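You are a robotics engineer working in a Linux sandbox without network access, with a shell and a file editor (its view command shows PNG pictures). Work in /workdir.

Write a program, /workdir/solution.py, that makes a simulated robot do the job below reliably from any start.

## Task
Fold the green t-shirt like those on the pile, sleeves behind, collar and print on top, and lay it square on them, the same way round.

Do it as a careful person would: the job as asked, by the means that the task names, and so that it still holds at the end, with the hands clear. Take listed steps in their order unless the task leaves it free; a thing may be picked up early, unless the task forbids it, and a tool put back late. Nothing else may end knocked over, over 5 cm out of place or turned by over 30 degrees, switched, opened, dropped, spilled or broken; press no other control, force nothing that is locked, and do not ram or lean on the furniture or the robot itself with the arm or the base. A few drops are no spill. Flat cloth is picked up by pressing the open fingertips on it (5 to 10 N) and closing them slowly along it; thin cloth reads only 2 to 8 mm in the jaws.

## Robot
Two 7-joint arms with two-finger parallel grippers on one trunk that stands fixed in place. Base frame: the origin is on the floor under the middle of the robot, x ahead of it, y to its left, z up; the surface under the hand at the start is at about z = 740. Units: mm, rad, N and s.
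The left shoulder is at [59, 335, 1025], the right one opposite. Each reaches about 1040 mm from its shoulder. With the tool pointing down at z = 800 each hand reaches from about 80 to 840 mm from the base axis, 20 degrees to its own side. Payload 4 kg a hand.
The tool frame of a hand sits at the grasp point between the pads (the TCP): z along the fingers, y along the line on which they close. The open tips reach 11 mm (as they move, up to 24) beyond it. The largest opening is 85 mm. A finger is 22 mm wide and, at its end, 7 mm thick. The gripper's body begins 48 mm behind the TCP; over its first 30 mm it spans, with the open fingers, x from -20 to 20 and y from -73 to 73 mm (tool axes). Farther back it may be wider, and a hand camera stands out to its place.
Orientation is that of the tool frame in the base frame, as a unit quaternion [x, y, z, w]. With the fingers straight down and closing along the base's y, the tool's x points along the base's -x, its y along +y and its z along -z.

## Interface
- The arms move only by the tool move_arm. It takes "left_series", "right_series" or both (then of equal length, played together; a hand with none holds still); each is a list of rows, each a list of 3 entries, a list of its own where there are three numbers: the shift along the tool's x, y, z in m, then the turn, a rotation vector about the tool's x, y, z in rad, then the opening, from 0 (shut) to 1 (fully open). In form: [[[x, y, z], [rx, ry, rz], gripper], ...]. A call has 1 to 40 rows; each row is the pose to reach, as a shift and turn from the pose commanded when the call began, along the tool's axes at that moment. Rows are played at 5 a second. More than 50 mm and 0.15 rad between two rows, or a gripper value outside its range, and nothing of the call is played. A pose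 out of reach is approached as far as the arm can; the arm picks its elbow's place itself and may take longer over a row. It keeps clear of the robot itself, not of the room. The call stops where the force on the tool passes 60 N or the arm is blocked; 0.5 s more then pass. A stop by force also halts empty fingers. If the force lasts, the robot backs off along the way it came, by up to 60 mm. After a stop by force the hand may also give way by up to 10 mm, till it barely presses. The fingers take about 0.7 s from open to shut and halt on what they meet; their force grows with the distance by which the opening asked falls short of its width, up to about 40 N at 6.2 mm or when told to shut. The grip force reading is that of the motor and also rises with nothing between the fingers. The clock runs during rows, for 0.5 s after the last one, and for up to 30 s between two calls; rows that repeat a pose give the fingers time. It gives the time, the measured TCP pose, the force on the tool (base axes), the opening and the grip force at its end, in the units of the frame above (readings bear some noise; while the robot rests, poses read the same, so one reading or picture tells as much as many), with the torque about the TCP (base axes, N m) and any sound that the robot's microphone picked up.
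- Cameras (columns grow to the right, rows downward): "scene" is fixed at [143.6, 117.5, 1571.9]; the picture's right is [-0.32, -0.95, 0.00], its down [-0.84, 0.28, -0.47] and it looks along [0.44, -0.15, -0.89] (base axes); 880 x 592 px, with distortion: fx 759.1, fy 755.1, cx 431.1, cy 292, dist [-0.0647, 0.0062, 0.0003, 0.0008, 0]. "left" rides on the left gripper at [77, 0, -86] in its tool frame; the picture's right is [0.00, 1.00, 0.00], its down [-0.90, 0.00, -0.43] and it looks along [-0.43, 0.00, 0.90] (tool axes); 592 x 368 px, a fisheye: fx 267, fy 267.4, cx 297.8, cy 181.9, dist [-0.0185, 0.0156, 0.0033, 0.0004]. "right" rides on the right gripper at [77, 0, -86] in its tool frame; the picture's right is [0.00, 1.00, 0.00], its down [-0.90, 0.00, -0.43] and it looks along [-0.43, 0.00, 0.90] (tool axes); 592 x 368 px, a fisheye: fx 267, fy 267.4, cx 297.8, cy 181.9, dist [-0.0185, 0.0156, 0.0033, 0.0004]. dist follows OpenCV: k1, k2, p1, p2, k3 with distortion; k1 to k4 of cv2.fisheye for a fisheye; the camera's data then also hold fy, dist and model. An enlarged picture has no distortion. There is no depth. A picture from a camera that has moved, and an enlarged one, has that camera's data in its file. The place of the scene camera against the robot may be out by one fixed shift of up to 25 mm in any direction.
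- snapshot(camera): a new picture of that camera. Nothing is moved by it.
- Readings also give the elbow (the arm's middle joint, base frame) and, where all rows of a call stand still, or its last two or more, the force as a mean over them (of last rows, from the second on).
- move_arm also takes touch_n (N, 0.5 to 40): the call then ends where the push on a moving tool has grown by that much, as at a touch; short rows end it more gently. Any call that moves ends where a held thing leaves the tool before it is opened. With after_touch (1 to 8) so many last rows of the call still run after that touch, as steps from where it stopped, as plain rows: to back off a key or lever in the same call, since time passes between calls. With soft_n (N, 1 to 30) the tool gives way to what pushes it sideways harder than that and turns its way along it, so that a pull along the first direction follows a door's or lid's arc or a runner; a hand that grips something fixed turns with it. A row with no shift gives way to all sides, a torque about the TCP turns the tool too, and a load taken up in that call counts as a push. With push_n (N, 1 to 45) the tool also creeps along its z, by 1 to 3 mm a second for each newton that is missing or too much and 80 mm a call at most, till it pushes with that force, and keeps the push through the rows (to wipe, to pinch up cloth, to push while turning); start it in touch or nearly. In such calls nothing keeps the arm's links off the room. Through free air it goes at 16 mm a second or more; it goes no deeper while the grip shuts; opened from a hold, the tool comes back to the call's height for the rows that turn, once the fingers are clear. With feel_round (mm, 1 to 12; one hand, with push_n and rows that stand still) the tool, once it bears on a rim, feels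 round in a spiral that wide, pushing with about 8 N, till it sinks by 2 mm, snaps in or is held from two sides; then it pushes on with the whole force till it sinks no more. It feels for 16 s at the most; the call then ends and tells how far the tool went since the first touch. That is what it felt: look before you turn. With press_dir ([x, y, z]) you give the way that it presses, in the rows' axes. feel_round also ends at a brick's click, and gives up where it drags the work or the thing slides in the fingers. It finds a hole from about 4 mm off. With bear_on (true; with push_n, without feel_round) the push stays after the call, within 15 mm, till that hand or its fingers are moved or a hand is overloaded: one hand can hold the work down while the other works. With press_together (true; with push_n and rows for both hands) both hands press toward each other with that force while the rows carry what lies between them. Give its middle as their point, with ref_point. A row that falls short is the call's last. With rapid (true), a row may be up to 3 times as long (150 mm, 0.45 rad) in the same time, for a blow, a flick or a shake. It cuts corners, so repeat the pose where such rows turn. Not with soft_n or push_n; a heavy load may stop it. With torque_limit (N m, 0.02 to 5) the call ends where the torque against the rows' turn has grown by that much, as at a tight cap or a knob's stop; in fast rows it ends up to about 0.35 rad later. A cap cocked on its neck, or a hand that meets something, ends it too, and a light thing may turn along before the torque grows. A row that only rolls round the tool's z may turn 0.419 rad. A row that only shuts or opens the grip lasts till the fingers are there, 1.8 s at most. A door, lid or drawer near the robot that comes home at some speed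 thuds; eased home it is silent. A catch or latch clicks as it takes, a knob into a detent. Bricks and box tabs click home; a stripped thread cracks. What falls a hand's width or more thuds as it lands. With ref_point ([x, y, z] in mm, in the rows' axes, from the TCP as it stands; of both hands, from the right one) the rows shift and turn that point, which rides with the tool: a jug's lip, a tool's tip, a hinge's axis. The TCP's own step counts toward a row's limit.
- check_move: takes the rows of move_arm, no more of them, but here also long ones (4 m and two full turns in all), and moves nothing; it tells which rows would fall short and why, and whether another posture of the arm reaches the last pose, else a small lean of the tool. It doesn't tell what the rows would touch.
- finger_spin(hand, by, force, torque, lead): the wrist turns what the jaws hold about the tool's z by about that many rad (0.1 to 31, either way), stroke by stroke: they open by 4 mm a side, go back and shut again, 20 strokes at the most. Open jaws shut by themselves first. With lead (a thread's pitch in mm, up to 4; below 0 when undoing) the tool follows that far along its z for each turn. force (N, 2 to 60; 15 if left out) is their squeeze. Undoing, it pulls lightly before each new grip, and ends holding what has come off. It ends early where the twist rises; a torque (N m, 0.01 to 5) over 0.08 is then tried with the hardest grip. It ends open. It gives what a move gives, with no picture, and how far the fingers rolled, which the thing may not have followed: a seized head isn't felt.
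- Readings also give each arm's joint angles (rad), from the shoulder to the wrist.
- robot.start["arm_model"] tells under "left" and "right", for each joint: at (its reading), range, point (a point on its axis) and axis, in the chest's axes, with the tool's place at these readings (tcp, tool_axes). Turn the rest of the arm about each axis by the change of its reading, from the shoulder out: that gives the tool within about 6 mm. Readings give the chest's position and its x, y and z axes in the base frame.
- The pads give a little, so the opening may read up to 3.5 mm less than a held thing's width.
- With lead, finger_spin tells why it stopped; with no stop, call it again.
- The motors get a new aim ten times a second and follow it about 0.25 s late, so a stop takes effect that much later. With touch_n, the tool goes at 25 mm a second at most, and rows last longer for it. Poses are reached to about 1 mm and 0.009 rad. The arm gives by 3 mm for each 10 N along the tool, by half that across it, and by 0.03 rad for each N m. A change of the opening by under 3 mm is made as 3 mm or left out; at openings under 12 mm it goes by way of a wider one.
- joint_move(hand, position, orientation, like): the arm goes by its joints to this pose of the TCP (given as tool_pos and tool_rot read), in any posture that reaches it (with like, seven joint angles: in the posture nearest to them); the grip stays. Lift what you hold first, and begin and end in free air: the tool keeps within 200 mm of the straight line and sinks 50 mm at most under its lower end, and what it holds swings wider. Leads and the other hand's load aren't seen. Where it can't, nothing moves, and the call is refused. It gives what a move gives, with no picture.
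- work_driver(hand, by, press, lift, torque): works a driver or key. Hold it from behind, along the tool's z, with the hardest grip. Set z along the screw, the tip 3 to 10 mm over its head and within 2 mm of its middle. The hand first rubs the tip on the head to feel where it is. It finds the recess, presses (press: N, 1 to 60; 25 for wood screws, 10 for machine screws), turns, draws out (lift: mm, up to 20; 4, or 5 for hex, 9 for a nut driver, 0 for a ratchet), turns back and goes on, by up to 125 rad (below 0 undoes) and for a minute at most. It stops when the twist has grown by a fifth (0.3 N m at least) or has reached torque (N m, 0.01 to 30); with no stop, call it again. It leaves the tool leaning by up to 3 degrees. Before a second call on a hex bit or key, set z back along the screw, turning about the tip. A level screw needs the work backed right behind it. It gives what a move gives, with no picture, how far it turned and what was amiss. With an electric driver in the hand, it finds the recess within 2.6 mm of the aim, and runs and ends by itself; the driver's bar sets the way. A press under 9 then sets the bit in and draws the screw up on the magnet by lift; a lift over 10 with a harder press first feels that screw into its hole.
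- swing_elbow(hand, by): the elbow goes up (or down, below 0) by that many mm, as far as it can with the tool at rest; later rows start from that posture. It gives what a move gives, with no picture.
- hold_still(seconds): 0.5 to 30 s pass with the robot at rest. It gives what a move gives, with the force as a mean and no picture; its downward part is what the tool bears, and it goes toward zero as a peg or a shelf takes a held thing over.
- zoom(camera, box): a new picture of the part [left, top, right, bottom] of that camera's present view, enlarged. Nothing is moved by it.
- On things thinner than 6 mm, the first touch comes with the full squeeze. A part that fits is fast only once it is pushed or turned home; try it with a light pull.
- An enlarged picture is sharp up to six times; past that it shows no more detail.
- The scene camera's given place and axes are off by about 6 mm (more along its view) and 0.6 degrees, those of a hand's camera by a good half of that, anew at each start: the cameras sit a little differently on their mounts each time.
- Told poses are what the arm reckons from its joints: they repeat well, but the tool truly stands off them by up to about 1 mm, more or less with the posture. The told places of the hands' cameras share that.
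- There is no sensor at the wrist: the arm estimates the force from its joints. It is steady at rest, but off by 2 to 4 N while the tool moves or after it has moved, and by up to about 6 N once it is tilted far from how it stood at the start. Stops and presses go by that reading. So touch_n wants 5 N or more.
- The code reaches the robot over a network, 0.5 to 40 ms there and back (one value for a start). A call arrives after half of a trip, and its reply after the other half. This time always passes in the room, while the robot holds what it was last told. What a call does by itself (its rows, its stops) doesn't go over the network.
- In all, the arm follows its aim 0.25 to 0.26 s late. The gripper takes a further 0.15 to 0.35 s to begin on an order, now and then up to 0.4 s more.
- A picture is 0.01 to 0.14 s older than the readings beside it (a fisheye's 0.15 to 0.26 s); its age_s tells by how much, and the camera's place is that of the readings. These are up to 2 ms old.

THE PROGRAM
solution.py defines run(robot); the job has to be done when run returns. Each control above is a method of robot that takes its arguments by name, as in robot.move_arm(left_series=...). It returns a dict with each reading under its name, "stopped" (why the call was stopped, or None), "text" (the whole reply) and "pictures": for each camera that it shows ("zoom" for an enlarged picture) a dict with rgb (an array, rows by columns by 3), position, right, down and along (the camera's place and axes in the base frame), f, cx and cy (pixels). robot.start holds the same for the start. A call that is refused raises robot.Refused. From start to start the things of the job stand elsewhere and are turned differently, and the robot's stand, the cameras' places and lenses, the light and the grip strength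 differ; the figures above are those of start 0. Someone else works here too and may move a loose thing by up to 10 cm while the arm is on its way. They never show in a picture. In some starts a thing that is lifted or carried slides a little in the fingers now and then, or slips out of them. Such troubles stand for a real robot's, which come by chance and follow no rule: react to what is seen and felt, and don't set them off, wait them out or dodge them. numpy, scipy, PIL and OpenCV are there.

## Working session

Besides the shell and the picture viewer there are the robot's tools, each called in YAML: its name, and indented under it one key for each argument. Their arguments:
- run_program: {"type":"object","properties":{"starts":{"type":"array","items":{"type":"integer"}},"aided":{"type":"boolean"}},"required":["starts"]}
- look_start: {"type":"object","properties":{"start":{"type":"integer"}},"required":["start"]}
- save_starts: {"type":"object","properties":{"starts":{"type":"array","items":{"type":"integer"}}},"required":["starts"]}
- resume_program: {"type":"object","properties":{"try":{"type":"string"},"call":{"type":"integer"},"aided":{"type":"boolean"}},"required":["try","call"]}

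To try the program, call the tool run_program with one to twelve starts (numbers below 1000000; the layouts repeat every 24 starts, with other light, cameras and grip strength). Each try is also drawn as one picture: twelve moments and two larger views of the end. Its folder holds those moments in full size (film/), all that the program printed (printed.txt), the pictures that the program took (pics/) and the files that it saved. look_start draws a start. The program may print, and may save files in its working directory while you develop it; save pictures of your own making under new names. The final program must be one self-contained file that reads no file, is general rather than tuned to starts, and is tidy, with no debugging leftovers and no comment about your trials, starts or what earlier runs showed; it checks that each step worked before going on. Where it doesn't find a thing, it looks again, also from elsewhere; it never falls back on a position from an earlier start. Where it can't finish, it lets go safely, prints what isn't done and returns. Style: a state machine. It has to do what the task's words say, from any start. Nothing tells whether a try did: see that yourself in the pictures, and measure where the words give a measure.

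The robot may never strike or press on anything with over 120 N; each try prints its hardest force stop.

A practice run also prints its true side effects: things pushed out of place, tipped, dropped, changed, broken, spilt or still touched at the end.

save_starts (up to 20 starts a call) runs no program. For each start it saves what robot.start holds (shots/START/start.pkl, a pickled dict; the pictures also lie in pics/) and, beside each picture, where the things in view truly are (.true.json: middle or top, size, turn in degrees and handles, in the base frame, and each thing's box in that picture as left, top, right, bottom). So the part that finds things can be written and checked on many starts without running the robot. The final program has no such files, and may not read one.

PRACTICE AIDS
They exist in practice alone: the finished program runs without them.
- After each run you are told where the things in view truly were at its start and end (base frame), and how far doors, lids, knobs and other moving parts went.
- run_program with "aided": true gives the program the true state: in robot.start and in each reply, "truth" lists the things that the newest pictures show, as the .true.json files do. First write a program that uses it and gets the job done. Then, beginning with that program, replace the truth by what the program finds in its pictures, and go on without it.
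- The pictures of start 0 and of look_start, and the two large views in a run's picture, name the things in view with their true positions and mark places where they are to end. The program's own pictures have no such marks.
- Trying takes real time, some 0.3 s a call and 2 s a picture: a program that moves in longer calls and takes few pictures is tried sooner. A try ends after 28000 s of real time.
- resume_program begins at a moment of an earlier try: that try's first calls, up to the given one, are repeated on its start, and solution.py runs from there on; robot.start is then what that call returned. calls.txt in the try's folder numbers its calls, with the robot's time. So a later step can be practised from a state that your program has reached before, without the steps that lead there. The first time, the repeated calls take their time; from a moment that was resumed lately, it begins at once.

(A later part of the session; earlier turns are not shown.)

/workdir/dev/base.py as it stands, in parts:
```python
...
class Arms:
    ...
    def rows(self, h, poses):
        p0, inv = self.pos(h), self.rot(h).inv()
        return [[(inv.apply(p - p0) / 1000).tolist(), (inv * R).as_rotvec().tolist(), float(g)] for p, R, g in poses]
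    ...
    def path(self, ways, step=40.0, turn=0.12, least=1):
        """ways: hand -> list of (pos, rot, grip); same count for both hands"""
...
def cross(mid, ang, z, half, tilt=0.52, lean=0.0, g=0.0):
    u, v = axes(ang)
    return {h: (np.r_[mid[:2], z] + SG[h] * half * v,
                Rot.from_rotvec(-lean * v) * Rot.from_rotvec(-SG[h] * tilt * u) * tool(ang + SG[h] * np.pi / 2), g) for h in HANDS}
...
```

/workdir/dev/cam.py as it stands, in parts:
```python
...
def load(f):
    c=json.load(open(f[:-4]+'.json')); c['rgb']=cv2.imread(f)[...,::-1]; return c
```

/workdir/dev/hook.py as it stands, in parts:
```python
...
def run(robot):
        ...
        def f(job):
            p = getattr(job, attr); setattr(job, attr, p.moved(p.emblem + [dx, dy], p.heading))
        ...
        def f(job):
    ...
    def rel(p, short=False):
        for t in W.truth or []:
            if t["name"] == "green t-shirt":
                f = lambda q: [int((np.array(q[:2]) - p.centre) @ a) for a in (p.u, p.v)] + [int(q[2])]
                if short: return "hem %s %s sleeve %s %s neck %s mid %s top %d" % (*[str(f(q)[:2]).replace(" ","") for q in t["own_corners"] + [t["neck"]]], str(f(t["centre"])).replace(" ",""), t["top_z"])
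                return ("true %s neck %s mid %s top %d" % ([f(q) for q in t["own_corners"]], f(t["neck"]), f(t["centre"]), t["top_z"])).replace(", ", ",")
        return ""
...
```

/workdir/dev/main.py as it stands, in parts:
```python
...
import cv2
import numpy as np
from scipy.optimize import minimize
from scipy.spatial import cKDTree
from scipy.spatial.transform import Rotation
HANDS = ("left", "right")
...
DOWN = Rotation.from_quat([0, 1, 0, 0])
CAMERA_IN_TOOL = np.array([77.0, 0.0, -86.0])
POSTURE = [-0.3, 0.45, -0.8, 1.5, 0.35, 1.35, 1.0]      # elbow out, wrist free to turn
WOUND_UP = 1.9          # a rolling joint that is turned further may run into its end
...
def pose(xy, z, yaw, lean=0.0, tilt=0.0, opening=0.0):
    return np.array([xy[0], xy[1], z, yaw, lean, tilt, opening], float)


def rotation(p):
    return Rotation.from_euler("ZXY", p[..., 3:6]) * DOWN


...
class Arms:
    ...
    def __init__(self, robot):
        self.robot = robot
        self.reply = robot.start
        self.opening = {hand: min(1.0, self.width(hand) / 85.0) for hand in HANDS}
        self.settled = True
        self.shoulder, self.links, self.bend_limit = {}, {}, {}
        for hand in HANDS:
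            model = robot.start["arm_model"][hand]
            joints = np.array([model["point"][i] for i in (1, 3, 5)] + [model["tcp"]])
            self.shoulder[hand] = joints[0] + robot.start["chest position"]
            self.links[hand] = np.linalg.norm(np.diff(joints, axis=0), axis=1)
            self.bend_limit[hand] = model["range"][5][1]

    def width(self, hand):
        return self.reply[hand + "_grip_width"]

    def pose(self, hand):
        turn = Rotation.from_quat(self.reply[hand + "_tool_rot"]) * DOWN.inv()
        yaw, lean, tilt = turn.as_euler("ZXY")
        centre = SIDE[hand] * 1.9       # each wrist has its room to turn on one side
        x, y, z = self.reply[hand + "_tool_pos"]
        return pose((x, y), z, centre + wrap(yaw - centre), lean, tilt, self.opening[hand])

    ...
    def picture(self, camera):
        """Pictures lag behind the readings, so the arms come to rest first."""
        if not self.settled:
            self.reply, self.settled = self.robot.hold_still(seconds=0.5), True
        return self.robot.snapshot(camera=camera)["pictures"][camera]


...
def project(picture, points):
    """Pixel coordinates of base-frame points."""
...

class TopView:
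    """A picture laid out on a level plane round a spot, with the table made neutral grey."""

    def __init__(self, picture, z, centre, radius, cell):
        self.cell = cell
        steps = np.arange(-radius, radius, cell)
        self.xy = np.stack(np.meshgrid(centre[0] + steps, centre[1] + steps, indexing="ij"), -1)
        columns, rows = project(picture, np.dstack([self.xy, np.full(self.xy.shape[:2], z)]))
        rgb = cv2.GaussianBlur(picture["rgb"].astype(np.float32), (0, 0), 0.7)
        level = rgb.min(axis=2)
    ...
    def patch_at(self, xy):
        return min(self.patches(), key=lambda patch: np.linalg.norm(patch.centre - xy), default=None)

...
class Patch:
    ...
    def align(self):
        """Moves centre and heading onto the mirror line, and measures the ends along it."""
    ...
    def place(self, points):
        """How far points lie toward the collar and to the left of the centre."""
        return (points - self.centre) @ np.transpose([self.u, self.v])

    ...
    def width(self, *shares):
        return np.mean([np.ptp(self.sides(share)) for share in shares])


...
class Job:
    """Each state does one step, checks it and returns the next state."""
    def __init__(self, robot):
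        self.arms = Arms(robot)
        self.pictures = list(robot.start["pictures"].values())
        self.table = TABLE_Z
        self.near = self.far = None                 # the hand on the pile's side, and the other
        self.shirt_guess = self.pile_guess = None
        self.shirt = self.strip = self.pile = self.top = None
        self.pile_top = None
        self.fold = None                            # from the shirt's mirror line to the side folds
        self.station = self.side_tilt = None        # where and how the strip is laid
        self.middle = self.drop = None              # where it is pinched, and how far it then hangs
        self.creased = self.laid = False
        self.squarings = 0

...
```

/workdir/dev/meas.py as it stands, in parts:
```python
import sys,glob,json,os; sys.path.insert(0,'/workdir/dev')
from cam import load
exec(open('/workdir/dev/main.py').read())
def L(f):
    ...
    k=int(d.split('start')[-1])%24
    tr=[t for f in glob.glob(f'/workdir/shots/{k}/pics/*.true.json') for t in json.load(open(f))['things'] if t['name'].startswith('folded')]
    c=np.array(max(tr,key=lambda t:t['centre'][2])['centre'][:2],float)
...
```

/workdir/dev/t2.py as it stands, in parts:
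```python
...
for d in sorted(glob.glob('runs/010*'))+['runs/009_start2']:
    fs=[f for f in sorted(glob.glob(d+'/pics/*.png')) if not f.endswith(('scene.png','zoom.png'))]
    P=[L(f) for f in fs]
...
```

View /workdir/pics/a.png

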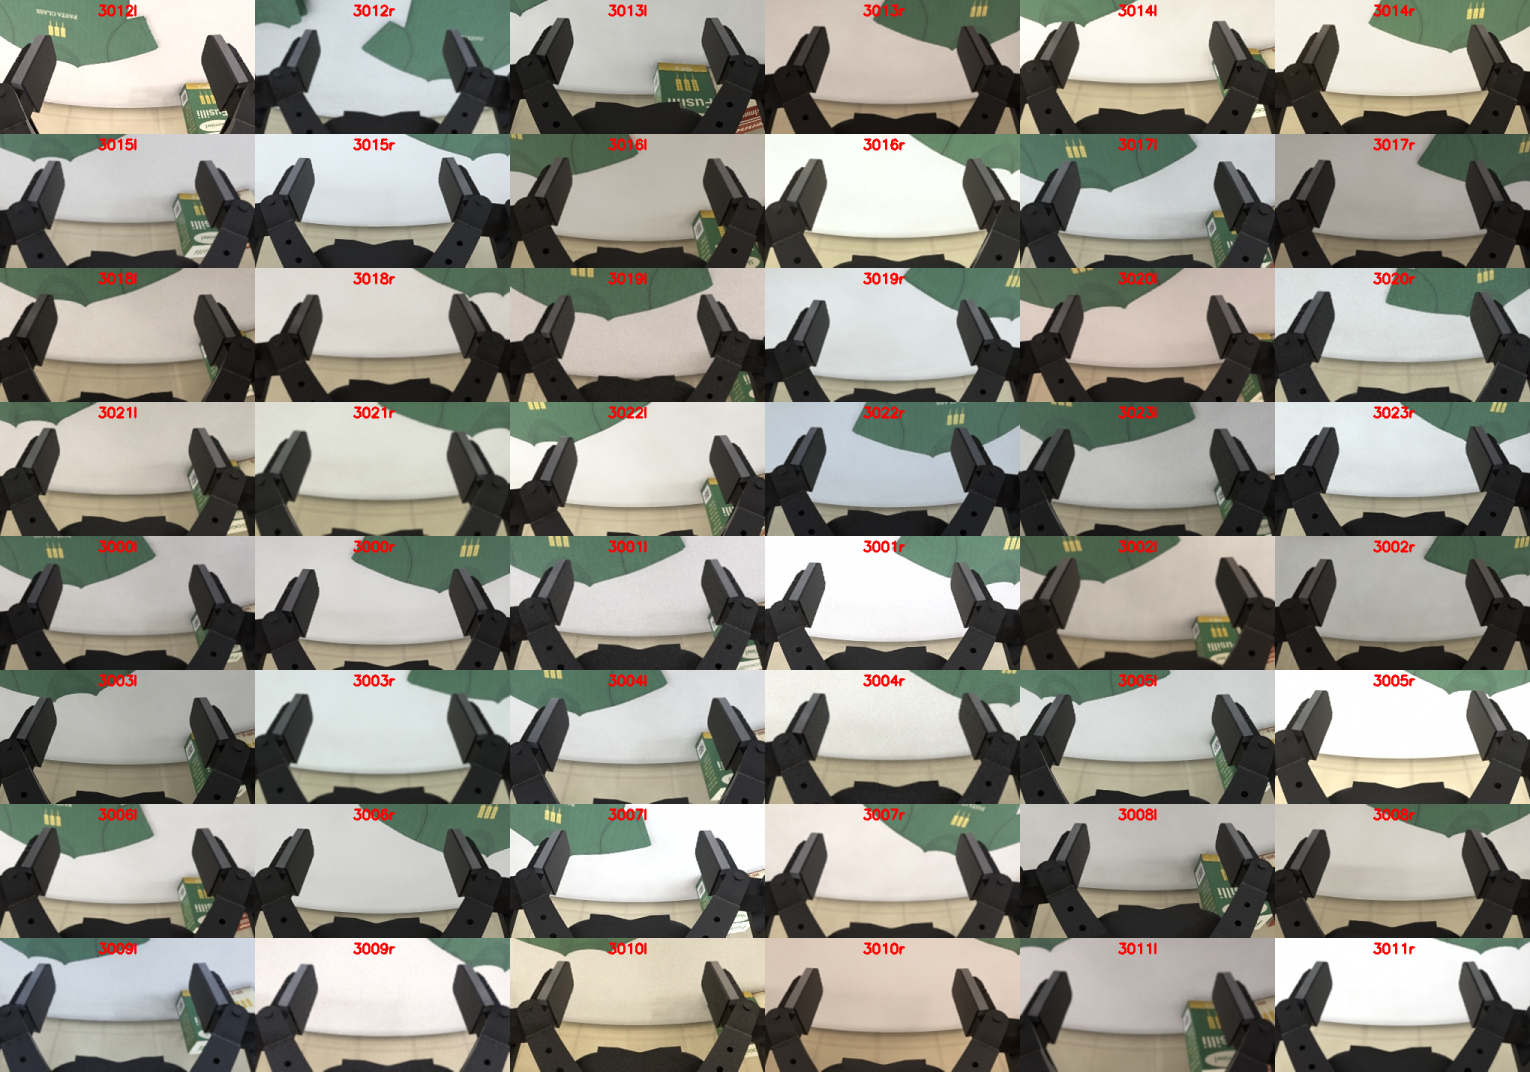

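View /workdir/pics/b.png

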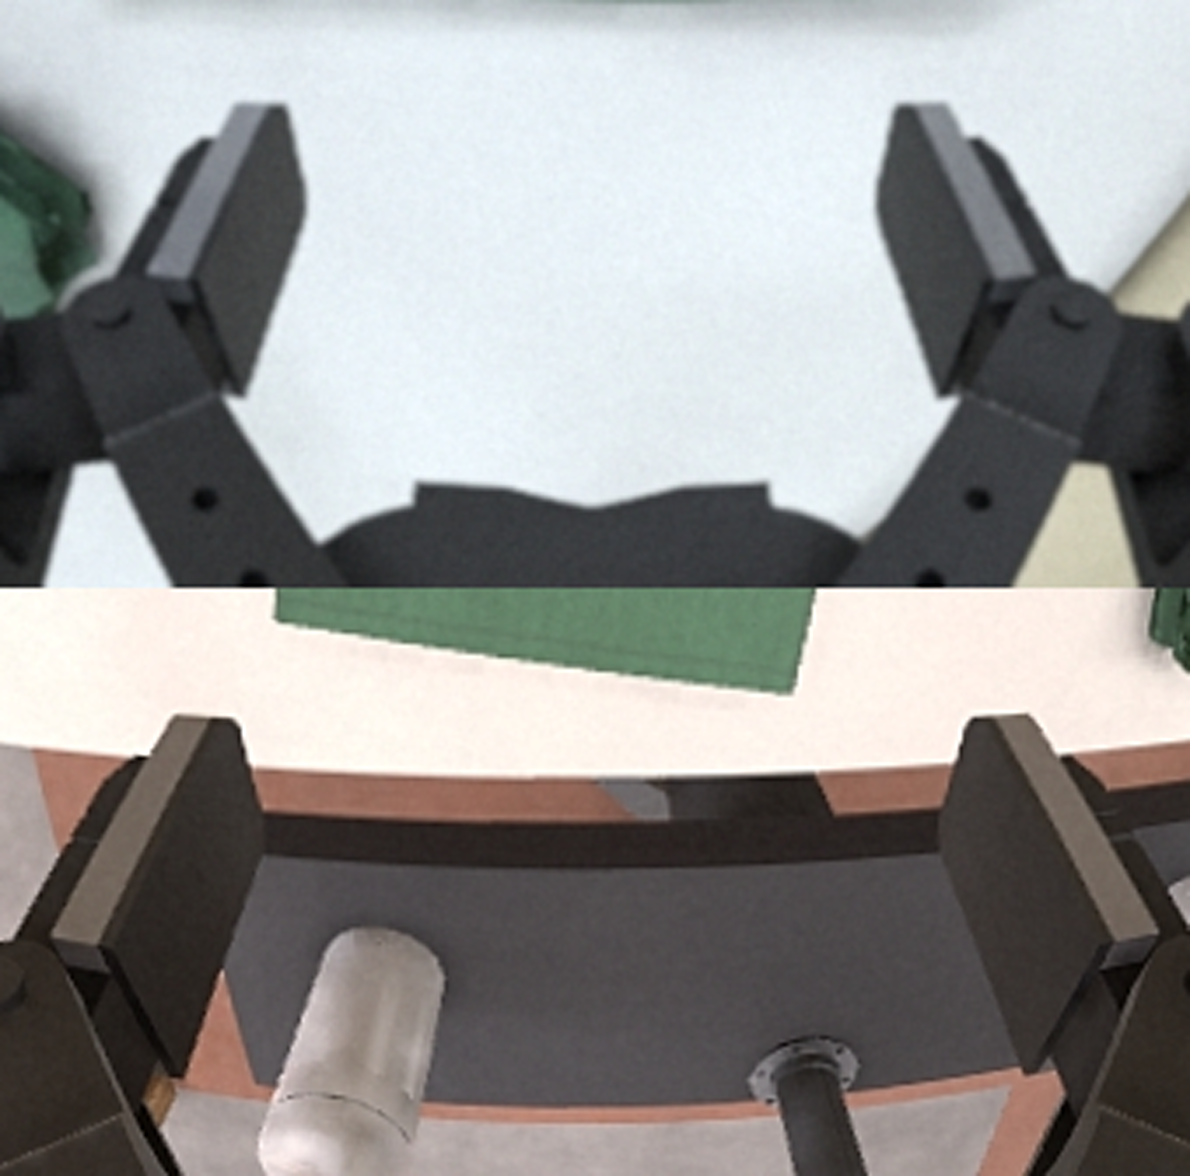

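```bash
cd /workdir && cat > dev/cal.py <<'E'
import sys,glob,json,os,pickle; sys.path.insert(0,'/workdir/dev')
from cam import load
exec(open('/workdir/dev/main.py').read())
from scipy.ndimage import map_coordinates
def L(f):
    p=load(f); p={k:(np.array(v) if isinstance(v,list) else v) for k,v in p.items()}
    p['rgb']=cv2.imread(f)[...,::-1].copy(); return p
def toolcam(p):
    q=dict(p); a=np.array([-0.4289,0,0.9033]); q.update(position=CAMERA_IN_TOOL.copy(),right=np.array([0,1.,0]),along=a,down=np.cross(a,[0,1.,0])); return q
def pads(tip=11.0,half=42.6,w=11.0):
    edges=[((w,half+1.5,tip),(w,half+6,tip),(0,0,1)),((w-3,half,tip),(-w+3,half,tip),(0,-1,0)),((-w,half,tip-4),(-w,half,tip-30),(0,-1,0))]
    P=np.vstack([np.linspace(a,b,8) for a,b,n in edges]); N=np.repeat([n for a,b,n in edges],8,axis=0)
    return np.vstack([P,P*[1,-1,1]]),np.vstack([N,N*[1,-1,1]])
def fit(q,P,N):
    g=np.sqrt(cv2.GaussianBlur(q['rgb'][...,1].astype(np.float32),(0,0),0.8))
    best=np.zeros(3)
    for span,step,gap in (21,1.5,1.5),(1.5,0.25,0.6):
        s=np.arange(-span,span+.01,step); S=best+np.array(list(itertools.product(s,s,s)))
        o,i=(map_coordinates(g,project(q,P+k*gap*N-S[:,None])[::-1],order=1,mode='nearest') for k in (1,-1))
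        sc=np.sqrt(np.maximum(o-i,0)).mean(1); best=S[sc.argmax()]
    return best,sc.max(),(o-i)[sc.argmax()]
if __name__=='__main__':
    print(json.load(open('/workdir/start0/pics/000_left.json')))
    P,N=pads(); R=[]; T=[]
    for d in sorted(glob.glob('/workdir/runs/02[78]*')):
        for h in HANDS:
            q=toolcam(L(d+'/pics/000_%s.png'%h)); s,sc,c=fit(q,P,N); R.append(s)
            print(d[-4:],h[0],s,'%.2f'%sc,'%.2f'%(c>0.3).mean())
            im=cv2.resize(q['rgb'][...,::-1],None,fx=3,fy=3,interpolation=cv2.INTER_CUBIC)
            for u,v in zip(*project(q,P-s)): cv2.circle(im,(int(u*3+1.5),int(v*3+1.5)),1,(0,0,255),-1)
            T.append(np.hstack([im[640:1020,500:700],im[640:1020,1090:1290]]))
    print(np.mean(R,0),np.std(R,0))
    cv2.imwrite('/workdir/pics/a.png',np.vstack([np.hstack([T[j] for j in ix]) for ix in ([24,25,26,27],[0,4,7,22])]))
E
time python3 dev/cal.py
```

```text
{'position': [415.0, 229.8, 1088.9], 'right': [-0.0013, 1.0, -0.0006], 'down': [0.9025, 0.0014, 0.4309], 'along': [0.4309, 0.0, -0.9025], 'f': 267.0, 'cx': 297.8, 'cy': 181.9, 'fy': 267.4, 'dist': [-0.0185, 0.0156, 0.0033, 0.0004], 'model': 'fisheye', 'age_s': 0.218}
3000 l [ 3.5  0.5 -0.5] 1.49 0.98
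3000 r [ 3.75 -2.    4.25] 1.57 1.00
3001 l [ 0.5 -1.  -2. ] 1.46 0.88
3001 r [ 3.25  2.25 -2.25] 1.55 1.00
3002 l [-5.25 -1.25  5.  ] 1.42 0.88
3002 r [-0.75  0.    0.  ] 1.50 0.88
3003 l [0.  2.5 4. ] 1.54 0.92
3003 r [-3.5   0.75  4.75] 1.58 1.00
3004 l [-3.25 -1.25  8.75] 1.41 0.85
3004 r [-0.75 -2.    0.  ] 1.61 0.94
3005 l [-4.    1.75  6.  ] 1.58 1.00
3005 r [-4.75  1.25  3.  ] 1.61 1.00
3006 l [-3.   0.   1.5] 1.52 0.83
3006 r [-0.25  1.75  1.25] 1.57 1.00
3007 l [ 3.5   2.75 -2.5 ] 1.48 0.90
3007 r [ 2.5  -0.25  1.75] 1.52 1.00
3008 l [-0.5  -4.75 -5.  ] 1.63 1.00
3008 r [-1.    3.5   3.25] 1.56 0.88
3009 l [-1.5   3.    3.75] 1.57 1.00
3009 r [-2.5  -2.75  6.  ] 1.63 0.96
3010 l [ 0.25 -1.   -1.5 ] 1.71 1.00
3010 r [3.   2.75 2.5 ] 1.69 1.00
3011 l [-2.    2.75 12.5 ] 1.51 1.00
3011 r [ 1.  4. -2.] 1.77 1.00
3012 l [-3.75 -1.75 16.25] 1.57 1.00
3012 r [ 7.   -0.25 -4.  ] 1.41 1.00
3013 l [-2.75 -1.   -2.75] 1.71 1.00
3013 r [ 1.5 -1.5  0. ] 1.60 1.00
3014 l [-2.25  1.5  -0.25] 1.61 0.90
3014 r [ 0.75 -1.25 -0.5 ] 1.59 1.00
3015 l [ 0.5  -2.5   2.25] 1.61 1.00
3015 r [ 3.    3.25 -4.75] 1.76 1.00
3016 l [-1.25 -1.    1.5 ] 1.40 1.00
3016 r [-3.5 -2.5  6. ] 1.65 1.00
3017 l [-2.5  -0.75  4.5 ] 1.45 0.77
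3017 r [-0.25  0.75  2.25] 1.46 0.88
3018 l [-3.25  0.25  7.  ] 1.60 1.00
3018 r [ 2.75 -3.   -1.5 ] 1.69 1.00
3019 l [ 5.5   0.25 -5.25] 1.47 0.92
3019 r [ 5.  -1.5  1.5] 1.58 1.00
3020 l [ 4.75  0.75 -3.75] 1.51 1.00
3020 r [-4.25 -0.75  5.5 ] 1.55 0.94
3021 l [1.   1.5  0.75] 1.68 1.00
3021 r [-1.75  1.5   7.5 ] 1.57 1.00
3022 l [ 3. -5.  6.] 1.55 0.90
3022 r [ 3.25  2.   -3.5 ] 1.54 1.00
3023 l [-2.5   2.75  6.5 ] 1.52 1.00
3023 r [ 1.5 -1.  -1.5] 1.64 1.00
[-0.00520833  0.08333333  1.921875  ] [3.00194797 2.10488849 4.46460509]
real	0m7.167s
user	0m6.441s
sys	0m0.875s
```

View /workdir/pics/a.png

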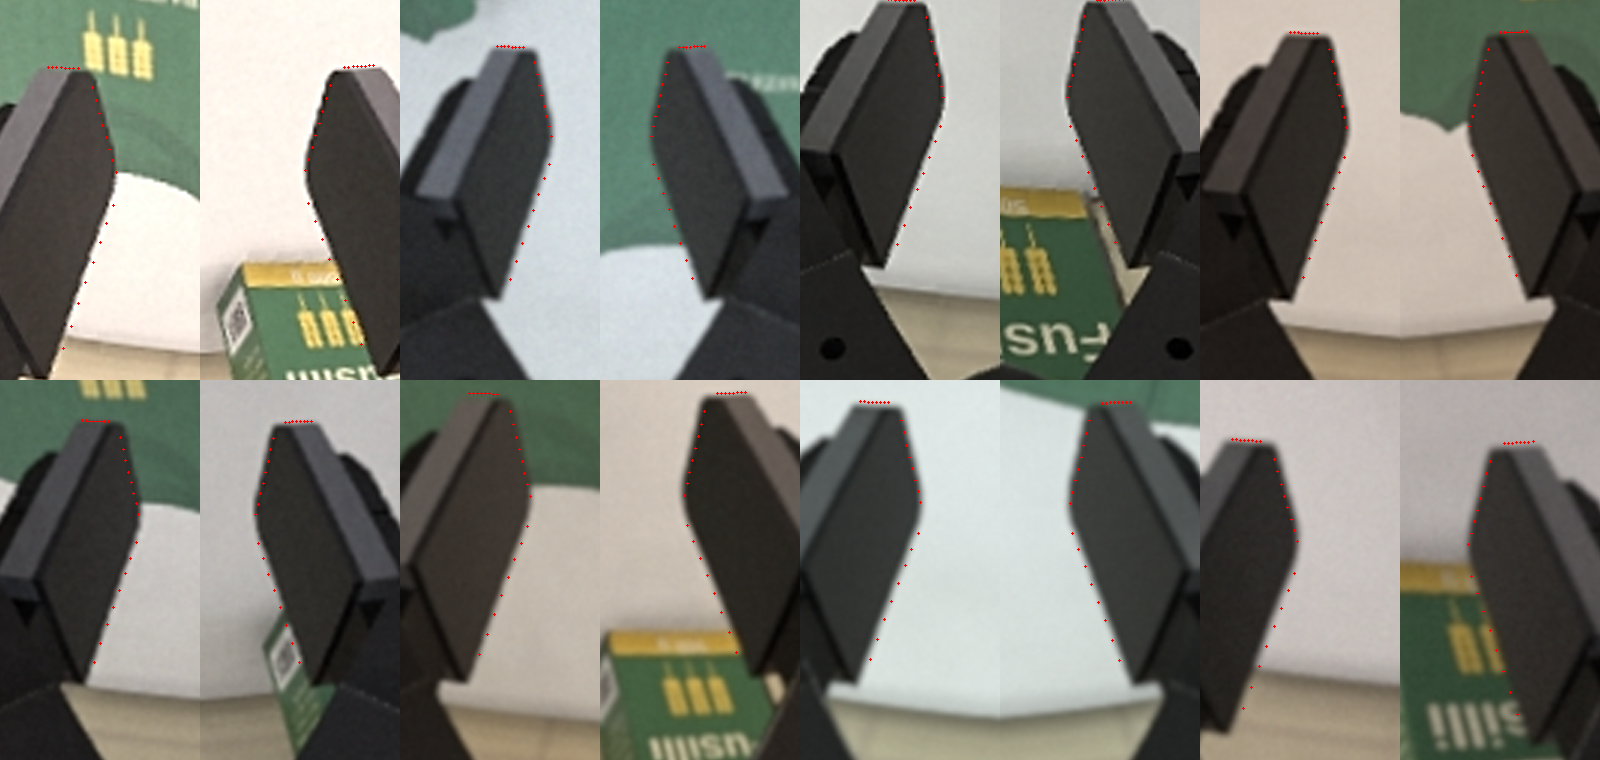

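```bash
cd /workdir && cat > dev/cal2.py <<'E'
from cal import *
for k in (0,1,5,12,17):
    s=pickle.load(open(f'/workdir/shots/{k}/start.pkl','rb'))
    for h in HANDS:
        R=Rotation.from_quat(s[h+'_tool_rot']); p=s['pictures'][h]
        print(k,h,s[h+'_tool_pos'],s[h+'_tool_rot'],R.inv().apply(p['position']-np.array(s[h+'_tool_pos'])).round(1),R.inv().apply(p['along']).round(4),p['f'],s[h+'_grip_width'])
P,N=pads(); rows=[]
seen=set()
for d in sorted(glob.glob('/workdir/runs/02[2-8]*')):
    st=int(d.split('start')[-1]); k=st%24
    if st in seen or 2100<=st<2200: continue
    seen.add(st)
    T=[t for f in glob.glob(f'/workdir/shots/{k}/pics/*.true.json') for t in json.load(open(f))['things']]
    c=np.array(max((t for t in T if t['name'].startswith('folded')),key=lambda t:t['centre'][2])['centre'][:2],float)
    sh=[t for t in T if t['name']=='green t-shirt'][0]; sc=np.array(sh['centre'][:2]); oc=np.array(sh['own_corners'])[:,:2]
    S={h:fit(toolcam(L(d+'/pics/000_%s.png'%h)),P,N)[0] for h in HANDS}
    fs=[f for f in sorted(glob.glob(d+'/pics/*.png')) if '/000_' not in f and 'scene' not in f and 'zoom' not in f]
    ps=[(f.split('_')[-1][:-4],L(f)) for f in fs[:6]]
    pile=[(h,p) for h,p in ps if np.linalg.norm(p['position'][:2]-c)<45][-1]; shirt=[(h,p) for h,p in ps if p['position'][2]>1250][-1]
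    row=[st]
    for (h,p),z,ctr,r in (pile,789,c,290),(shirt,743,sc,460):
        s=S[h]; row.append(s[2])
        for k_ in 0,1:
            q=dict(p); q['position']=p['position']+k_*(np.array([0,s[1],0])@np.eye(3)[1]*p['right']+(s@toolcam(p)['down'])*p['down']+(s@toolcam(p)['along'])*p['along'])
            a=TopView(q,z,ctr,r,1.0).patch_at(ctr); a.align()
            e=(a.centre-ctr) if z>760 else np.array([a.place(oc[:2].mean(0))[0]-a.bottom,a.place(oc).mean(0)[1]])
            row+= [np.sqrt(a.area),*e]
        row.append(s@toolcam(p)['along'])
    rows.append(row)
R=np.array(rows); np.save('/workdir/dev/cal.npy',R); np.set_printoptions(precision=1,suppress=True,linewidth=200)
print(R); print(R.mean(0)); print(R.std(0))
E
cd dev && time python3 cal2.py
```

```text
0 left [493.0, 229.0, 1003.0] [-0.001, 1.0, 0.0, 0.0] [ 78.    1.  -85.9] [-4.309e-01 -9.000e-04  9.025e-01] 267.0 85.3
0 right [489.6, -235.8, 1060.8] [0.0, 1.0, 0.0, 0.0] [ 77.7  -0.8 -85.5] [-4.308e-01 -3.000e-04  9.025e-01] 267.0 85.3
1 left [467.1, 278.2, 1060.7] [0.0, 1.0, -0.001, 0.001] [ 75.7  -0.1 -85.7] [-4.295e-01  9.000e-04  9.031e-01] 267.0 85.2
1 right [504.3, -200.8, 985.3] [0.0, 1.0, 0.0, -0.001] [ 76.5   1.5 -85.3] [-4.305e-01  4.000e-04  9.026e-01] 267.0 85.2
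5 left [481.1, 252.5, 1054.9] [0.0, 1.0, 0.0, 0.0] [ 77.7  -0.6 -85.8] [-4.311e-01  7.000e-04  9.024e-01] 267.0 85.2
5 right [439.8, -135.4, 1080.8] [0.001, 1.0, 0.0, 0.0] [ 76.4  -1.5 -85.3] [-0.4314  0.0012  0.9022] 267.0 85.2
12 left [517.0, 355.9, 989.3] [-0.001, 1.0, 0.0, 0.001] [ 77.4  -1.  -85.8] [-0.4287  0.0017  0.9035] 267.0 85.2
12 right [375.1, -32.0, 1043.3] [0.0, 1.0, 0.0, 0.0] [ 75.8  -0.5 -85.7] [-4.293e-01  8.000e-04  9.032e-01] 267.0 85.2
17 left [471.5, 270.0, 1020.7] [-0.001, 1.0, 0.0, 0.0] [ 76.2   0.7 -85.9] [-0.4316 -0.002   0.902 ] 267.0 85.2
17 right [453.1, -78.6, 1025.4] [0.0, 1.0, 0.0, 0.0] [ 77.2   0.7 -85.7] [-0.4316 -0.0011  0.9021] 267.0 85.2
[[2000.     2.5  193.1   -6.2    0.2  191.7   -5.4    0.5    2.4   -1.2  394.1    2.5    0.4  395.4    1.3    1.    -2.1]
 [2001.    -0.2  190.5    1.4    1.1  190.5   -2.8    0.1    0.1   -6.5  390.6   -5.6    1.7  395.4   -3.1    0.1   -6.6]
 [2002.     5.   194.6   -8.1    0.   191.8   -7.     1.4    4.3    5.   398.5    0.6   -2.2  395.1   -2.7   -1.     4.3]
 [2003.     3.2  194.5   -0.9    4.5  192.3   -4.3    1.6    4.4   -0.8  395.2   -5.9   -1.6  395.6   -4.3   -2.6   -0.1]
 [2004.    -0.5  190.9   -8.    -0.5  191.4   -6.     0.6   -1.    -3.2  392.2   -3.1    4.5  394.7   -2.5    2.1   -3.6]
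 [2005.     3.2  193.9    1.4    2.2  192.    -2.8    1.9    3.4    1.8  396.5   -1.1    1.7  395.1   -1.6   -0.6    1.9]
 [2006.     5.2  194.9   -2.4   -0.3  191.7   -2.9   -1.     5.6   -2.8  391.1   -1.3   -4.1  393.5   -2.1   -1.2   -3.7]
 [2007.     1.8  191.9   -7.5   -3.1  191.2   -6.1   -0.5    0.6   -2.   394.4   -4.2   -3.6  395.6   -1.8   -2.7   -1.3]
 [2008.     0.5  190.9    0.4   -4.1  190.9   -0.2   -1.3   -0.7    5.8  397.4   -4.7   -1.4  393.1   -7.4    1.3    5.6]
 [2009.     3.   193.6   -7.8    0.3  191.8   -6.     0.2    3.1   -1.   394.4   -2.8   -2.4  395.2   -2.6   -2.8   -1.1]
 [2010.     5.5  194.8   -4.4   -0.5  191.6   -4.2    0.5    5.1    4.2  399.8   -4.6   -1.1  396.1   -3.5   -1.     5.6]
 [2011.    -3.8  189.8   -7.4    5.   191.6   -2.3    2.7   -2.7    3.   398.6   -6.2   -4.4  396.    -5.    -3.     4.1]
 [2012.    11.5  199.2   -5.    -0.7  192.5   -3.9    0.7   10.8    6.   399.2    3.5   -1.5  394.9    0.2   -0.6    5.6]
 [2013.     6.   195.    -4.     4.4  191.5   -3.9    3.2    6.5    2.   397.2   -1.5   -2.   395.8   -2.7   -0.8    1.8]
 [2014.     0.5  192.4   -6.7    2.6  192.    -6.7    2.3    0.7    0.5  396.1   -5.5   -3.2  395.7   -5.4   -3.2    0.7]
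 [2015.     1.   191.1   -0.2   -5.   191.    -2.8   -0.8   -0.8    2.   399.5    1.9    2.8  398.     1.1    0.6    2. ]
 [2016.    -4.8  187.6   -3.7   -5.7  191.    -5.    -0.2   -7.1   -4.8  389.5    1.2    0.5  393.8   -1.6   -0.7   -7.1]
 [2017.     3.5  193.2  -10.7    1.3  191.    -5.4   -0.2    4.1    1.5  396.7   -0.1    0.7  395.8   -1.6   -0.2    1.1]
 [2018.    -1.   191.6   -7.1    3.9  191.8   -3.3    0.8    0.4   -0.2  395.1   -1.1   -2.1  395.6   -3.    -0.2   -1.2]
 [2019.    -1.8  190.9   -2.9    0.5  191.8   -1.7    0.    -1.5   -4.8  389.7   -3.7    0.4  393.2   -2.5    0.9   -5. ]
 [2020.    -2.   191.3   -3.8    2.3  192.2   -5.3    1.1   -1.5    1.2  395.7   -0.6   -2.5  394.9   -1.4   -0.3    1.1]
 [2021.    -6.   187.9   -1.5   -1.1  191.6   -2.4    1.8   -7.2    2.   397.3    0.    -1.1  395.5    1.2   -0.6    3. ]
 [2022.     5.5  194.7   -2.5   -0.7  191.7   -3.     1.2    4.6   -0.5  395.9   -2.7    2.1  396.4   -3.3    1.    -0.9]
 [2023.     7.   195.8   -4.4   -1.4  191.9   -6.3    0.3    6.2    0.   394.8   -0.5    0.6  394.5    1.6   -1.4    1. ]
 [3000.     4.2  193.7   -3.1   -2.5  191.8   -5.3    2.     2.2    4.2  397.8    2.9    0.2  395.3   -3.1   -1.8    2.2]
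 [3001.    -2.2  190.2   -7.5   -0.7  191.8   -5.4    2.1   -3.4   -2.   393.8   -5.7   -0.6  395.2   -4.9   -1.6   -2. ]
 [3002.     0.   191.9   -4.9    2.6  191.8   -4.8    1.8    0.3    5.   397.6   -5.    -2.4  393.3   -3.4   -3.9    6.8]
 [3003.     4.8  194.1   -7.     2.1  191.1   -6.2   -0.2    5.8    4.   399.8   -0.6   -2.1  396.9   -3.     0.4    3.6]
 [3004.     0.   191.5   -1.2    4.6  191.5   -3.3    3.8    0.3    8.8  402.8    0.8    0.8  396.    -2.    -0.7    9.3]
 [3005.     3.   193.7   -5.2    5.6  191.5   -3.8    1.7    4.7    6.   400.8   -1.    -4.3  395.9   -1.1   -2.8    7.1]
 [3006.     1.2  192.4   -6.1    1.8  191.7   -4.4    1.9    1.2    1.5  396.8   -2.7   -1.   395.3   -0.9   -0.9    2.6]
 [3007.     1.8  192.    -3.5    0.3  191.4   -3.8    3.1    0.5   -2.5  394.    -5.1   -4.   396.3   -6.7   -1.2   -3.8]
 [3008.     3.2  193.9   -8.     0.9  192.    -4.5    0.5    3.4   -5.   392.7   -6.2    3.5  396.1   -2.8   -1.4   -4.3]
 [3009.     6.   194.6   -0.8    0.8  191.    -3.5   -0.4    6.5    3.8  397.    -3.2   -7.5  394.2   -4.3   -4.5    4. ]
 [3010.     2.5  192.1   -5.6   -1.5  191.1   -2.9    2.2    1.    -1.5  393.8   -4.9   -0.2  394.9   -4.2   -1.2   -1.5]
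 [3011.    -2.   190.3   -6.7    1.1  191.4   -2.7    1.8   -2.2   12.5  403.    -0.2   -0.8  393.8   -6.3    2.    12.1]
 [3012.    -4.   187.4   -3.    -6.5  190.3   -3.3   -0.5   -6.6   16.2  407.4    4.4    0.6  395.    -1.7   -1.1   16.3]
 [3013.     0.   191.1   -1.7    0.4  191.3   -3.2    1.8   -0.6   -2.8  395.1  -10.8    3.5  396.6   -6.7    2.5   -1.3]
 [3014.    -0.5  190.2   -4.5   -1.3  190.6   -5.8   -0.7   -0.8   -0.2  394.1   -8.4   -1.1  394.    -6.2    0.7    0.7]
 [3015.    -4.8  189.   -10.7    1.7  191.9   -7.5    3.8   -5.6    2.2  397.    -1.6    1.4  395.5   -3.5   -1.2    1.8]
 [3016.     6.   194.9   -2.7    3.5  191.2   -5.2    1.4    6.9    1.5  395.    -4.7   -1.7  393.7   -4.6   -2.7    1.9]
 [3017.     2.2  192.9   -2.1    2.5  191.6   -1.2    2.8    2.1    4.5  399.3   -2.     0.6  395.7   -2.5   -0.2    5.1]
 [3018.    -1.5  190.1   -1.    -0.2  191.2   -4.1    2.    -2.5    7.   400.3   -5.6   -2.6  394.9   -6.9   -2.7    7.7]
 [3019.     1.5  192.3   -2.8   -2.6  192.1   -4.5    2.6   -0.8   -5.2  388.9   -0.9   -3.2  393.3   -2.7   -3.2   -7.1]
 [3020.     5.5  195.4   -1.9    4.9  192.    -2.7    1.8    6.8   -3.8  391.    -2.3   -3.4  394.3   -4.5   -2.7   -5.4]
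 [3021.     7.5  195.7   -4.9    0.3  191.3   -3.4    0.2    7.5    0.8  395.5   -3.2   -3.5  395.1   -4.5   -1.9    0.2]
 [3022.    -3.5  189.2   -8.2   -3.3  191.4   -6.3   -1.1   -4.6   -3.5  392.1   -0.3   -3.5  395.    -1.1   -1.6   -4.6]
 [3023.    -1.5  191.    -5.     1.5  192.    -5.9    2.6   -2.     6.5  400.    -1.5   -6.9  395.    -3.3   -4.     6.9]]
[2511.5    1.6  192.4   -4.4    0.4  191.5   -4.2    1.1    1.3    1.4  396.1   -2.4   -1.2  395.1   -3.    -1.1    1.3]
[500.    3.7   2.4   2.9   2.8   0.5   1.6   1.3   4.1   4.5   3.7   3.1   2.5   1.    2.1   1.6   4.9]
real	0m28.949s
user	0m40.170s
sys	0m2.846s
```

```bash
cd /workdir && cp dev/main.py dev/main_v3.py && python3 - <<'E'
s=open('dev/main.py').read()
def rep(a,b):
    global s
    assert s.count(a)==1,(s.count(a),a); s=s.replace(a,b)
rep("import numpy as np\nfrom scipy.optimize","import numpy as np\nfrom scipy.ndimage import map_coordinates\nfrom scipy.optimize")
rep("POSTURE = [",'''PAD_EDGES = (((11, 44, 11), (11, 48.5, 11), (0, 0, 1)),         # the outline that an open pad shows
             ((8, 42.6, 11), (-8, 42.6, 11), (0, -1, 0)),       # its camera: from, to and outward,
             ((-11, 42.6, 7), (-11, 42.6, -19), (0, -1, 0)))    # in the tool frame
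POSTURE = [''')
rep("        self.settled = True\n        self.shoulder,","        self.settled = True\n        self.mount_errors = {}\n        self.shoulder,")
rep('''        return self.robot.snapshot(camera=camera)["pictures"][camera]
''','''        return self.corrected(camera, self.robot.snapshot(camera=camera)["pictures"][camera])

    def corrected(self, camera, picture):
        """The picture with a hand camera's true place, known from its first clear view of the open pads."""
        if camera not in HANDS:
            return picture
        tool = self.pose(camera)
        if self.mount_errors.get(camera) is None and self.width(camera) > 84:
            self.mount_errors[camera] = mount_error(picture, tool)
        if self.mount_errors.get(camera) is None:
            return picture
        return {**picture, "position": picture["position"] + rotation(tool).apply(self.mount_errors[camera])}
''')
rep('''class TopView:
''','''def mount_error(picture, tool):
    """How far a hand camera sits from its told place, in the tool's axes, or None if the pads don't stand out."""
    mirrors = np.array([[1, 1, 1], [1, -1, 1]])
    outline = np.vstack([np.linspace(start, end, 8) * m for start, end, _ in PAD_EDGES for m in mirrors])
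    outward = np.repeat([out * m for *_, out in PAD_EDGES for m in mirrors], 8, axis=0)
    light = np.sqrt(cv2.GaussianBlur(picture["rgb"][..., 1].astype(np.float32), (0, 0), 0.8))
    turn, error = rotation(tool).as_matrix(), np.zeros(3)
    for span, step, gap in (21, 1.5, 1.5), (1.5, 0.25, 0.6):
        trials = error + list(itertools.product(np.arange(-span, span + step / 2, step), repeat=3))
        sides = (tool[:3] + (outline + way * outward - trials[:, None]) @ turn.T for way in (gap, -gap))
        outside, inside = (map_coordinates(light, project(picture, side)[::-1], order=1) for side in sides)
        contrast = np.maximum(outside - inside, 0)
        best = np.sqrt(contrast).mean(axis=1).argmax()
        error = trials[best]
    return error if (contrast[best] > 0.3).mean() > 0.72 else None


class TopView:
''')
rep('''        self.pictures = list(robot.start["pictures"].values())''','''        self.pictures = [self.arms.corrected(*shot) for shot in robot.start["pictures"].items()]''')
open('dev/main.py','w').write(s)
E
cat > dev/cal3.py <<'E'
from cal import *
import time
P,N=pads()
def toolpose(p):
    Rc=np.c_[p['right'],p['down'],p['along']]; t=toolcam(p); Rt=np.c_[t['right'],t['down'],t['along']]
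    R=Rotation.from_matrix(Rc@Rt.T); e=(R*DOWN.inv()).as_euler('ZXY')
    return np.r_[p['position']-R.apply(CAMERA_IN_TOOL),e,1]
class R:
    class Refused(Exception): pass
none=0
for k in range(24):
    R.start=pickle.load(open(f'/workdir/shots/{k}/start.pkl','rb')); t=time.time(); j=Job(R)
    print(k,[j.arms.mount_errors.get(h) for h in HANDS],[fit(toolcam(R.start['pictures'][h]),P,N)[0] for h in HANDS],'%.1f'%(time.time()-t))
D=[]
for d in sorted(glob.glob('/workdir/runs/02[78]*')):
    ref={}
    for f in sorted(glob.glob(d+'/pics/*.png')):
        h=f.split('_')[-1][:-4]
        if h not in HANDS: continue
        p=L(f); tp=toolpose(p)
        if '/000_' not in f and (abs(tp[5]-0.21)>0.06 or tp[2]<950): continue
        e=mount_error(p,tp)
        if '/000_' in f: ref[h]=e; assert e is not None
        elif e is None: none+=1
        else: D.append(e-ref[h])
D=np.array(D); print(len(D),none,D.mean(0),D.std(0),abs(D).max(0))
E
cd dev && python3 cal3.py
```

```text
0 [array([-2.  ,  1.  ,  9.75]), array([-4.  , -0.5 ,  3.75])] [array([-1.25,  1.75,  9.75]), array([-3.5, -1.5,  4. ])] 0.7
1 [array([4.5 , 0.75, 4.  ]), array([-1.25, -5.  ,  4.25])] [array([3.25, 0.75, 4.25]), array([-2. , -3.5,  5. ])] 0.6
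2 [array([ 4.75,  0.5 , -4.  ]), array([ 0.5 , -4.  ,  2.25])] [array([ 5.5 ,  0.25, -4.  ]), array([-0.5, -5. ,  2.5])] 0.6
3 [array([0.25, 0.25, 4.25]), array([-1.  , -0.75,  3.75])] [array([-0.5 , -1.25,  4.5 ]), array([-2.5 , -1.  ,  4.25])] 0.6
4 [None, array([ 2.25, -4.75, -1.75])] [array([-3.  ,  3.  ,  7.25]), array([ 1.5 , -3.25, -1.25])] 0.6
5 [None, array([-1.  ,  4.5 ,  0.25])] [array([-4.25,  1.  ,  7.  ]), array([-1.75,  3.25,  0.75])] 0.6
6 [array([-2.75,  0.75,  3.25]), array([-1.25, -0.5 ,  0.75])] [array([-3.25,  1.75,  2.75]), array([-0.75,  0.25,  1.5 ])] 0.6
7 [array([ 3.5 , -0.25, -3.  ]), array([ 5.5, -1.5, -3. ])] [array([ 2.25,  0.5 , -3.  ]), array([ 5.,  0., -2.])] 0.6
8 [array([4.  , 0.75, 3.75]), array([-0.5 , -5.5 ,  1.75])] [array([2.75, 1.  , 3.75]), array([-0.5, -5. ,  1.5])] 0.6
9 [array([5.25, 0.75, 0.5 ]), array([0.  , 0.25, 4.75])] [array([3.75, 0.25, 0.25]), array([-0.75,  1.25,  4.75])] 0.6
10 [array([ 4.25,  0.  , -1.  ]), array([-3.  ,  3.75,  1.  ])] [array([ 3.5 ,  1.5 , -0.75]), array([-2.25,  4.25,  1.25])] 0.6
11 [array([ 1.25, -1.  ,  2.25]), array([ 1.75, -0.5 ,  2.5 ])] [array([ 0.  , -1.5 ,  2.25]), array([0.5 , 0.5 , 2.75])] 0.6
12 [array([-3.75,  2.25,  1.25]), array([-2.25,  2.75,  6.75])] [array([-3.25,  1.5 ,  1.25]), array([-3.25,  2.5 ,  6.75])] 0.6
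13 [array([1.25, 1.  , 2.25]), array([0.25, 4.25, 4.25])] [array([2.25, 1.25, 2.25]), array([0.25, 3.25, 4.5 ])] 0.6
14 [array([0.5 , 1.25, 1.25]), array([ 1.25,  1.75, -1.75])] [array([1.75, 1.  , 1.25]), array([ 0.75,  0.75, -1.5 ])] 0.6
15 [array([-0.5 , -1.5 , -9.75]), array([1.75, 1.5 , 1.75])] [array([-0.25, -1.25, -7.75]), array([1.25, 0.25, 2.  ])] 0.6
16 [array([3.5 , 3.75, 2.5 ]), array([-2.25,  1.25,  4.75])] [array([2.25, 3.25, 2.75]), array([-2.75,  2.25,  5.  ])] 0.6
17 [array([ 1.75, -3.75, -3.5 ]), array([-0.75, -1.  ,  3.25])] [array([ 0.75, -3.25, -3.5 ]), array([-0.75, -0.5 ,  3.25])] 0.6
18 [array([ 1.25, -1.5 , -1.75]), array([ 4.25,  4.25, -3.25])] [array([ 1.25, -1.5 , -2.  ]), array([ 4.25,  3.  , -3.  ])] 0.6
19 [array([ 0.75,  0.5 , -5.25]), array([ 5.25, -1.5 , -0.25])] [array([-0.5,  0.5, -5.5]), array([ 5.  , -0.5 , -0.25])] 0.6
20 [array([0.75, 0.75, 4.75]), array([-1.5,  1.5,  7.5])] [array([1.  , 1.5 , 4.25]), array([-0.75,  1.5 ,  7.25])] 0.6
21 [array([-3.  ,  1.25,  1.75]), array([ 0.25,  2.5 , 10.  ])] [array([-3.25,  0.25,  1.25]), array([-0.75,  2.75, 10.5 ])] 0.6
22 [array([ 2.25, -1.5 , -3.25]), array([-4.5 , -0.25,  8.5 ])] [array([ 1.5, -0.5, -3.5]), array([-3.75,  0.5 ,  8.5 ])] 0.6
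23 [array([-0.25,  0.  ,  7.5 ]), array([0.75, 0.25, 2.5 ])] [array([ 0.5 , -1.25,  7.25]), array([-0.25, -0.75,  3.  ])] 0.6
176 3 [ 0.24147727 -0.02698864 -0.26420455] [0.4615144  0.22687732 0.55051365] [3.5  2.5  5.25]
```

```bash
cd /workdir/dev && cat > cal4.py <<'E'
from cal import *
src=open('/workdir/dev/main.py').read().replace("return error if (contrast[best] > 0.3).mean() > 0.72 else None","return error,(contrast[best] > 0.3).mean(),np.sqrt(contrast[best]).mean()")
exec(src)
def toolpose(p):
    Rc=np.c_[p['right'],p['down'],p['along']]; t=toolcam(p); Rt=np.c_[t['right'],t['down'],t['along']]
    R=Rotation.from_matrix(Rc@Rt.T); e=(R*DOWN.inv()).as_euler('ZXY')
    return np.r_[p['position']-R.apply(CAMERA_IN_TOOL),e,1]
T=[]
for k in (4,5,15):
    s=pickle.load(open(f'/workdir/shots/{k}/start.pkl','rb')); p=s['pictures']['left']; print(k,mount_error(p,toolpose(p))); T.append(p['rgb'][190:,130:470,::-1])
rows=[]
for d in sorted(glob.glob('/workdir/runs/02[378]*')):
    E={h:[] for h in HANDS}
    for f in sorted(glob.glob(d+'/pics/*.png')):
        h=f.split('_')[-1][:-4]
        if h not in HANDS: continue
        p=L(f); tp=toolpose(p)
        if '/000_' not in f and (abs(tp[5]-0.21)>0.06 or tp[2]<950): continue
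        E[h].append((f,*mount_error(p,tp)))
    for h in HANDS:
        ref=max(E[h],key=lambda e:e[3])[1]
        rows+=[(np.linalg.norm(e[1]-ref),e[2],e[3],e[0]) for e in E[h]]
for r in sorted(rows)[-14:]: print('%.1f %.2f %.2f %s'%r)
print()
for r in sorted(rows,key=lambda r:r[1])[:14]: print('%.1f %.2f %.2f %s'%r)
T+=[cv2.imread(r[3])[190:,130:470] for r in sorted(rows)[-6:]]
cv2.imwrite('/workdir/pics/a.png',np.vstack([np.hstack(T[i:i+3]) for i in (0,3,6)]))
E
python3 cal4.py
```

```text
4 (array([-2.75,  3.  ,  7.5 ]), np.float64(0.6666666666666666), np.float32(1.3195093))
5 (array([-4.25,  1.  ,  7.  ]), np.float64(0.6666666666666666), np.float32(1.461997))
15 (array([-0.25, -1.25, -7.75]), np.float64(0.875), np.float32(1.4578851))
1.2 0.96 1.56 /workdir/runs/023_start2022/pics/077_right.png
1.3 0.75 1.35 /workdir/runs/023_start2012/pics/106_right.png
1.3 0.85 1.43 /workdir/runs/027_start3001/pics/015_left.png
1.3 0.85 1.58 /workdir/runs/023_start2012/pics/014_right.png
1.6 0.83 1.24 /workdir/runs/027_start3002/pics/017_left.png
2.0 0.73 1.10 /workdir/runs/028_start3019/pics/015_left.png
2.0 0.85 1.35 /workdir/runs/027_start3006/pics/020_left.png
2.3 0.85 1.40 /workdir/runs/028_start3017/pics/018_left.png
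6.8 0.73 1.12 /workdir/runs/027_start3007/pics/015_left.png
7.1 0.69 1.13 /workdir/runs/028_start3020/pics/018_left.png
9.5 0.52 1.06 /workdir/runs/023_start2019/pics/018_left.png
19.1 0.62 0.96 /workdir/runs/027_start3011/pics/020_left.png
24.1 0.60 1.07 /workdir/runs/023_start2018/pics/018_left.png
31.9 0.65 1.08 /workdir/runs/027_start3003/pics/015_left.png

9.5 0.52 1.06 /workdir/runs/023_start2019/pics/018_left.png
24.1 0.60 1.07 /workdir/runs/023_start2018/pics/018_left.png
19.1 0.62 0.96 /workdir/runs/027_start3011/pics/020_left.png
31.9 0.65 1.08 /workdir/runs/027_start3003/pics/015_left.png
0.4 0.69 1.29 /workdir/runs/023_start2015/pics/020_left.png
7.1 0.69 1.13 /workdir/runs/028_start3020/pics/018_left.png
1.1 0.73 1.33 /workdir/runs/023_start2012/pics/081_right.png
6.8 0.73 1.12 /workdir/runs/027_start3007/pics/015_left.png
2.0 0.73 1.10 /workdir/runs/028_start3019/pics/015_left.png
1.3 0.75 1.35 /workdir/runs/023_start2012/pics/106_right.png
0.6 0.75 1.43 /workdir/runs/023_start2013/pics/020_left.png
0.2 0.75 1.14 /workdir/runs/023_start2014/pics/018_right.png
0.8 0.75 1.31 /workdir/runs/028_start3012/pics/017_left.png
0.5 0.77 1.35 /workdir/runs/027_start3005/pics/018_left.png
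```

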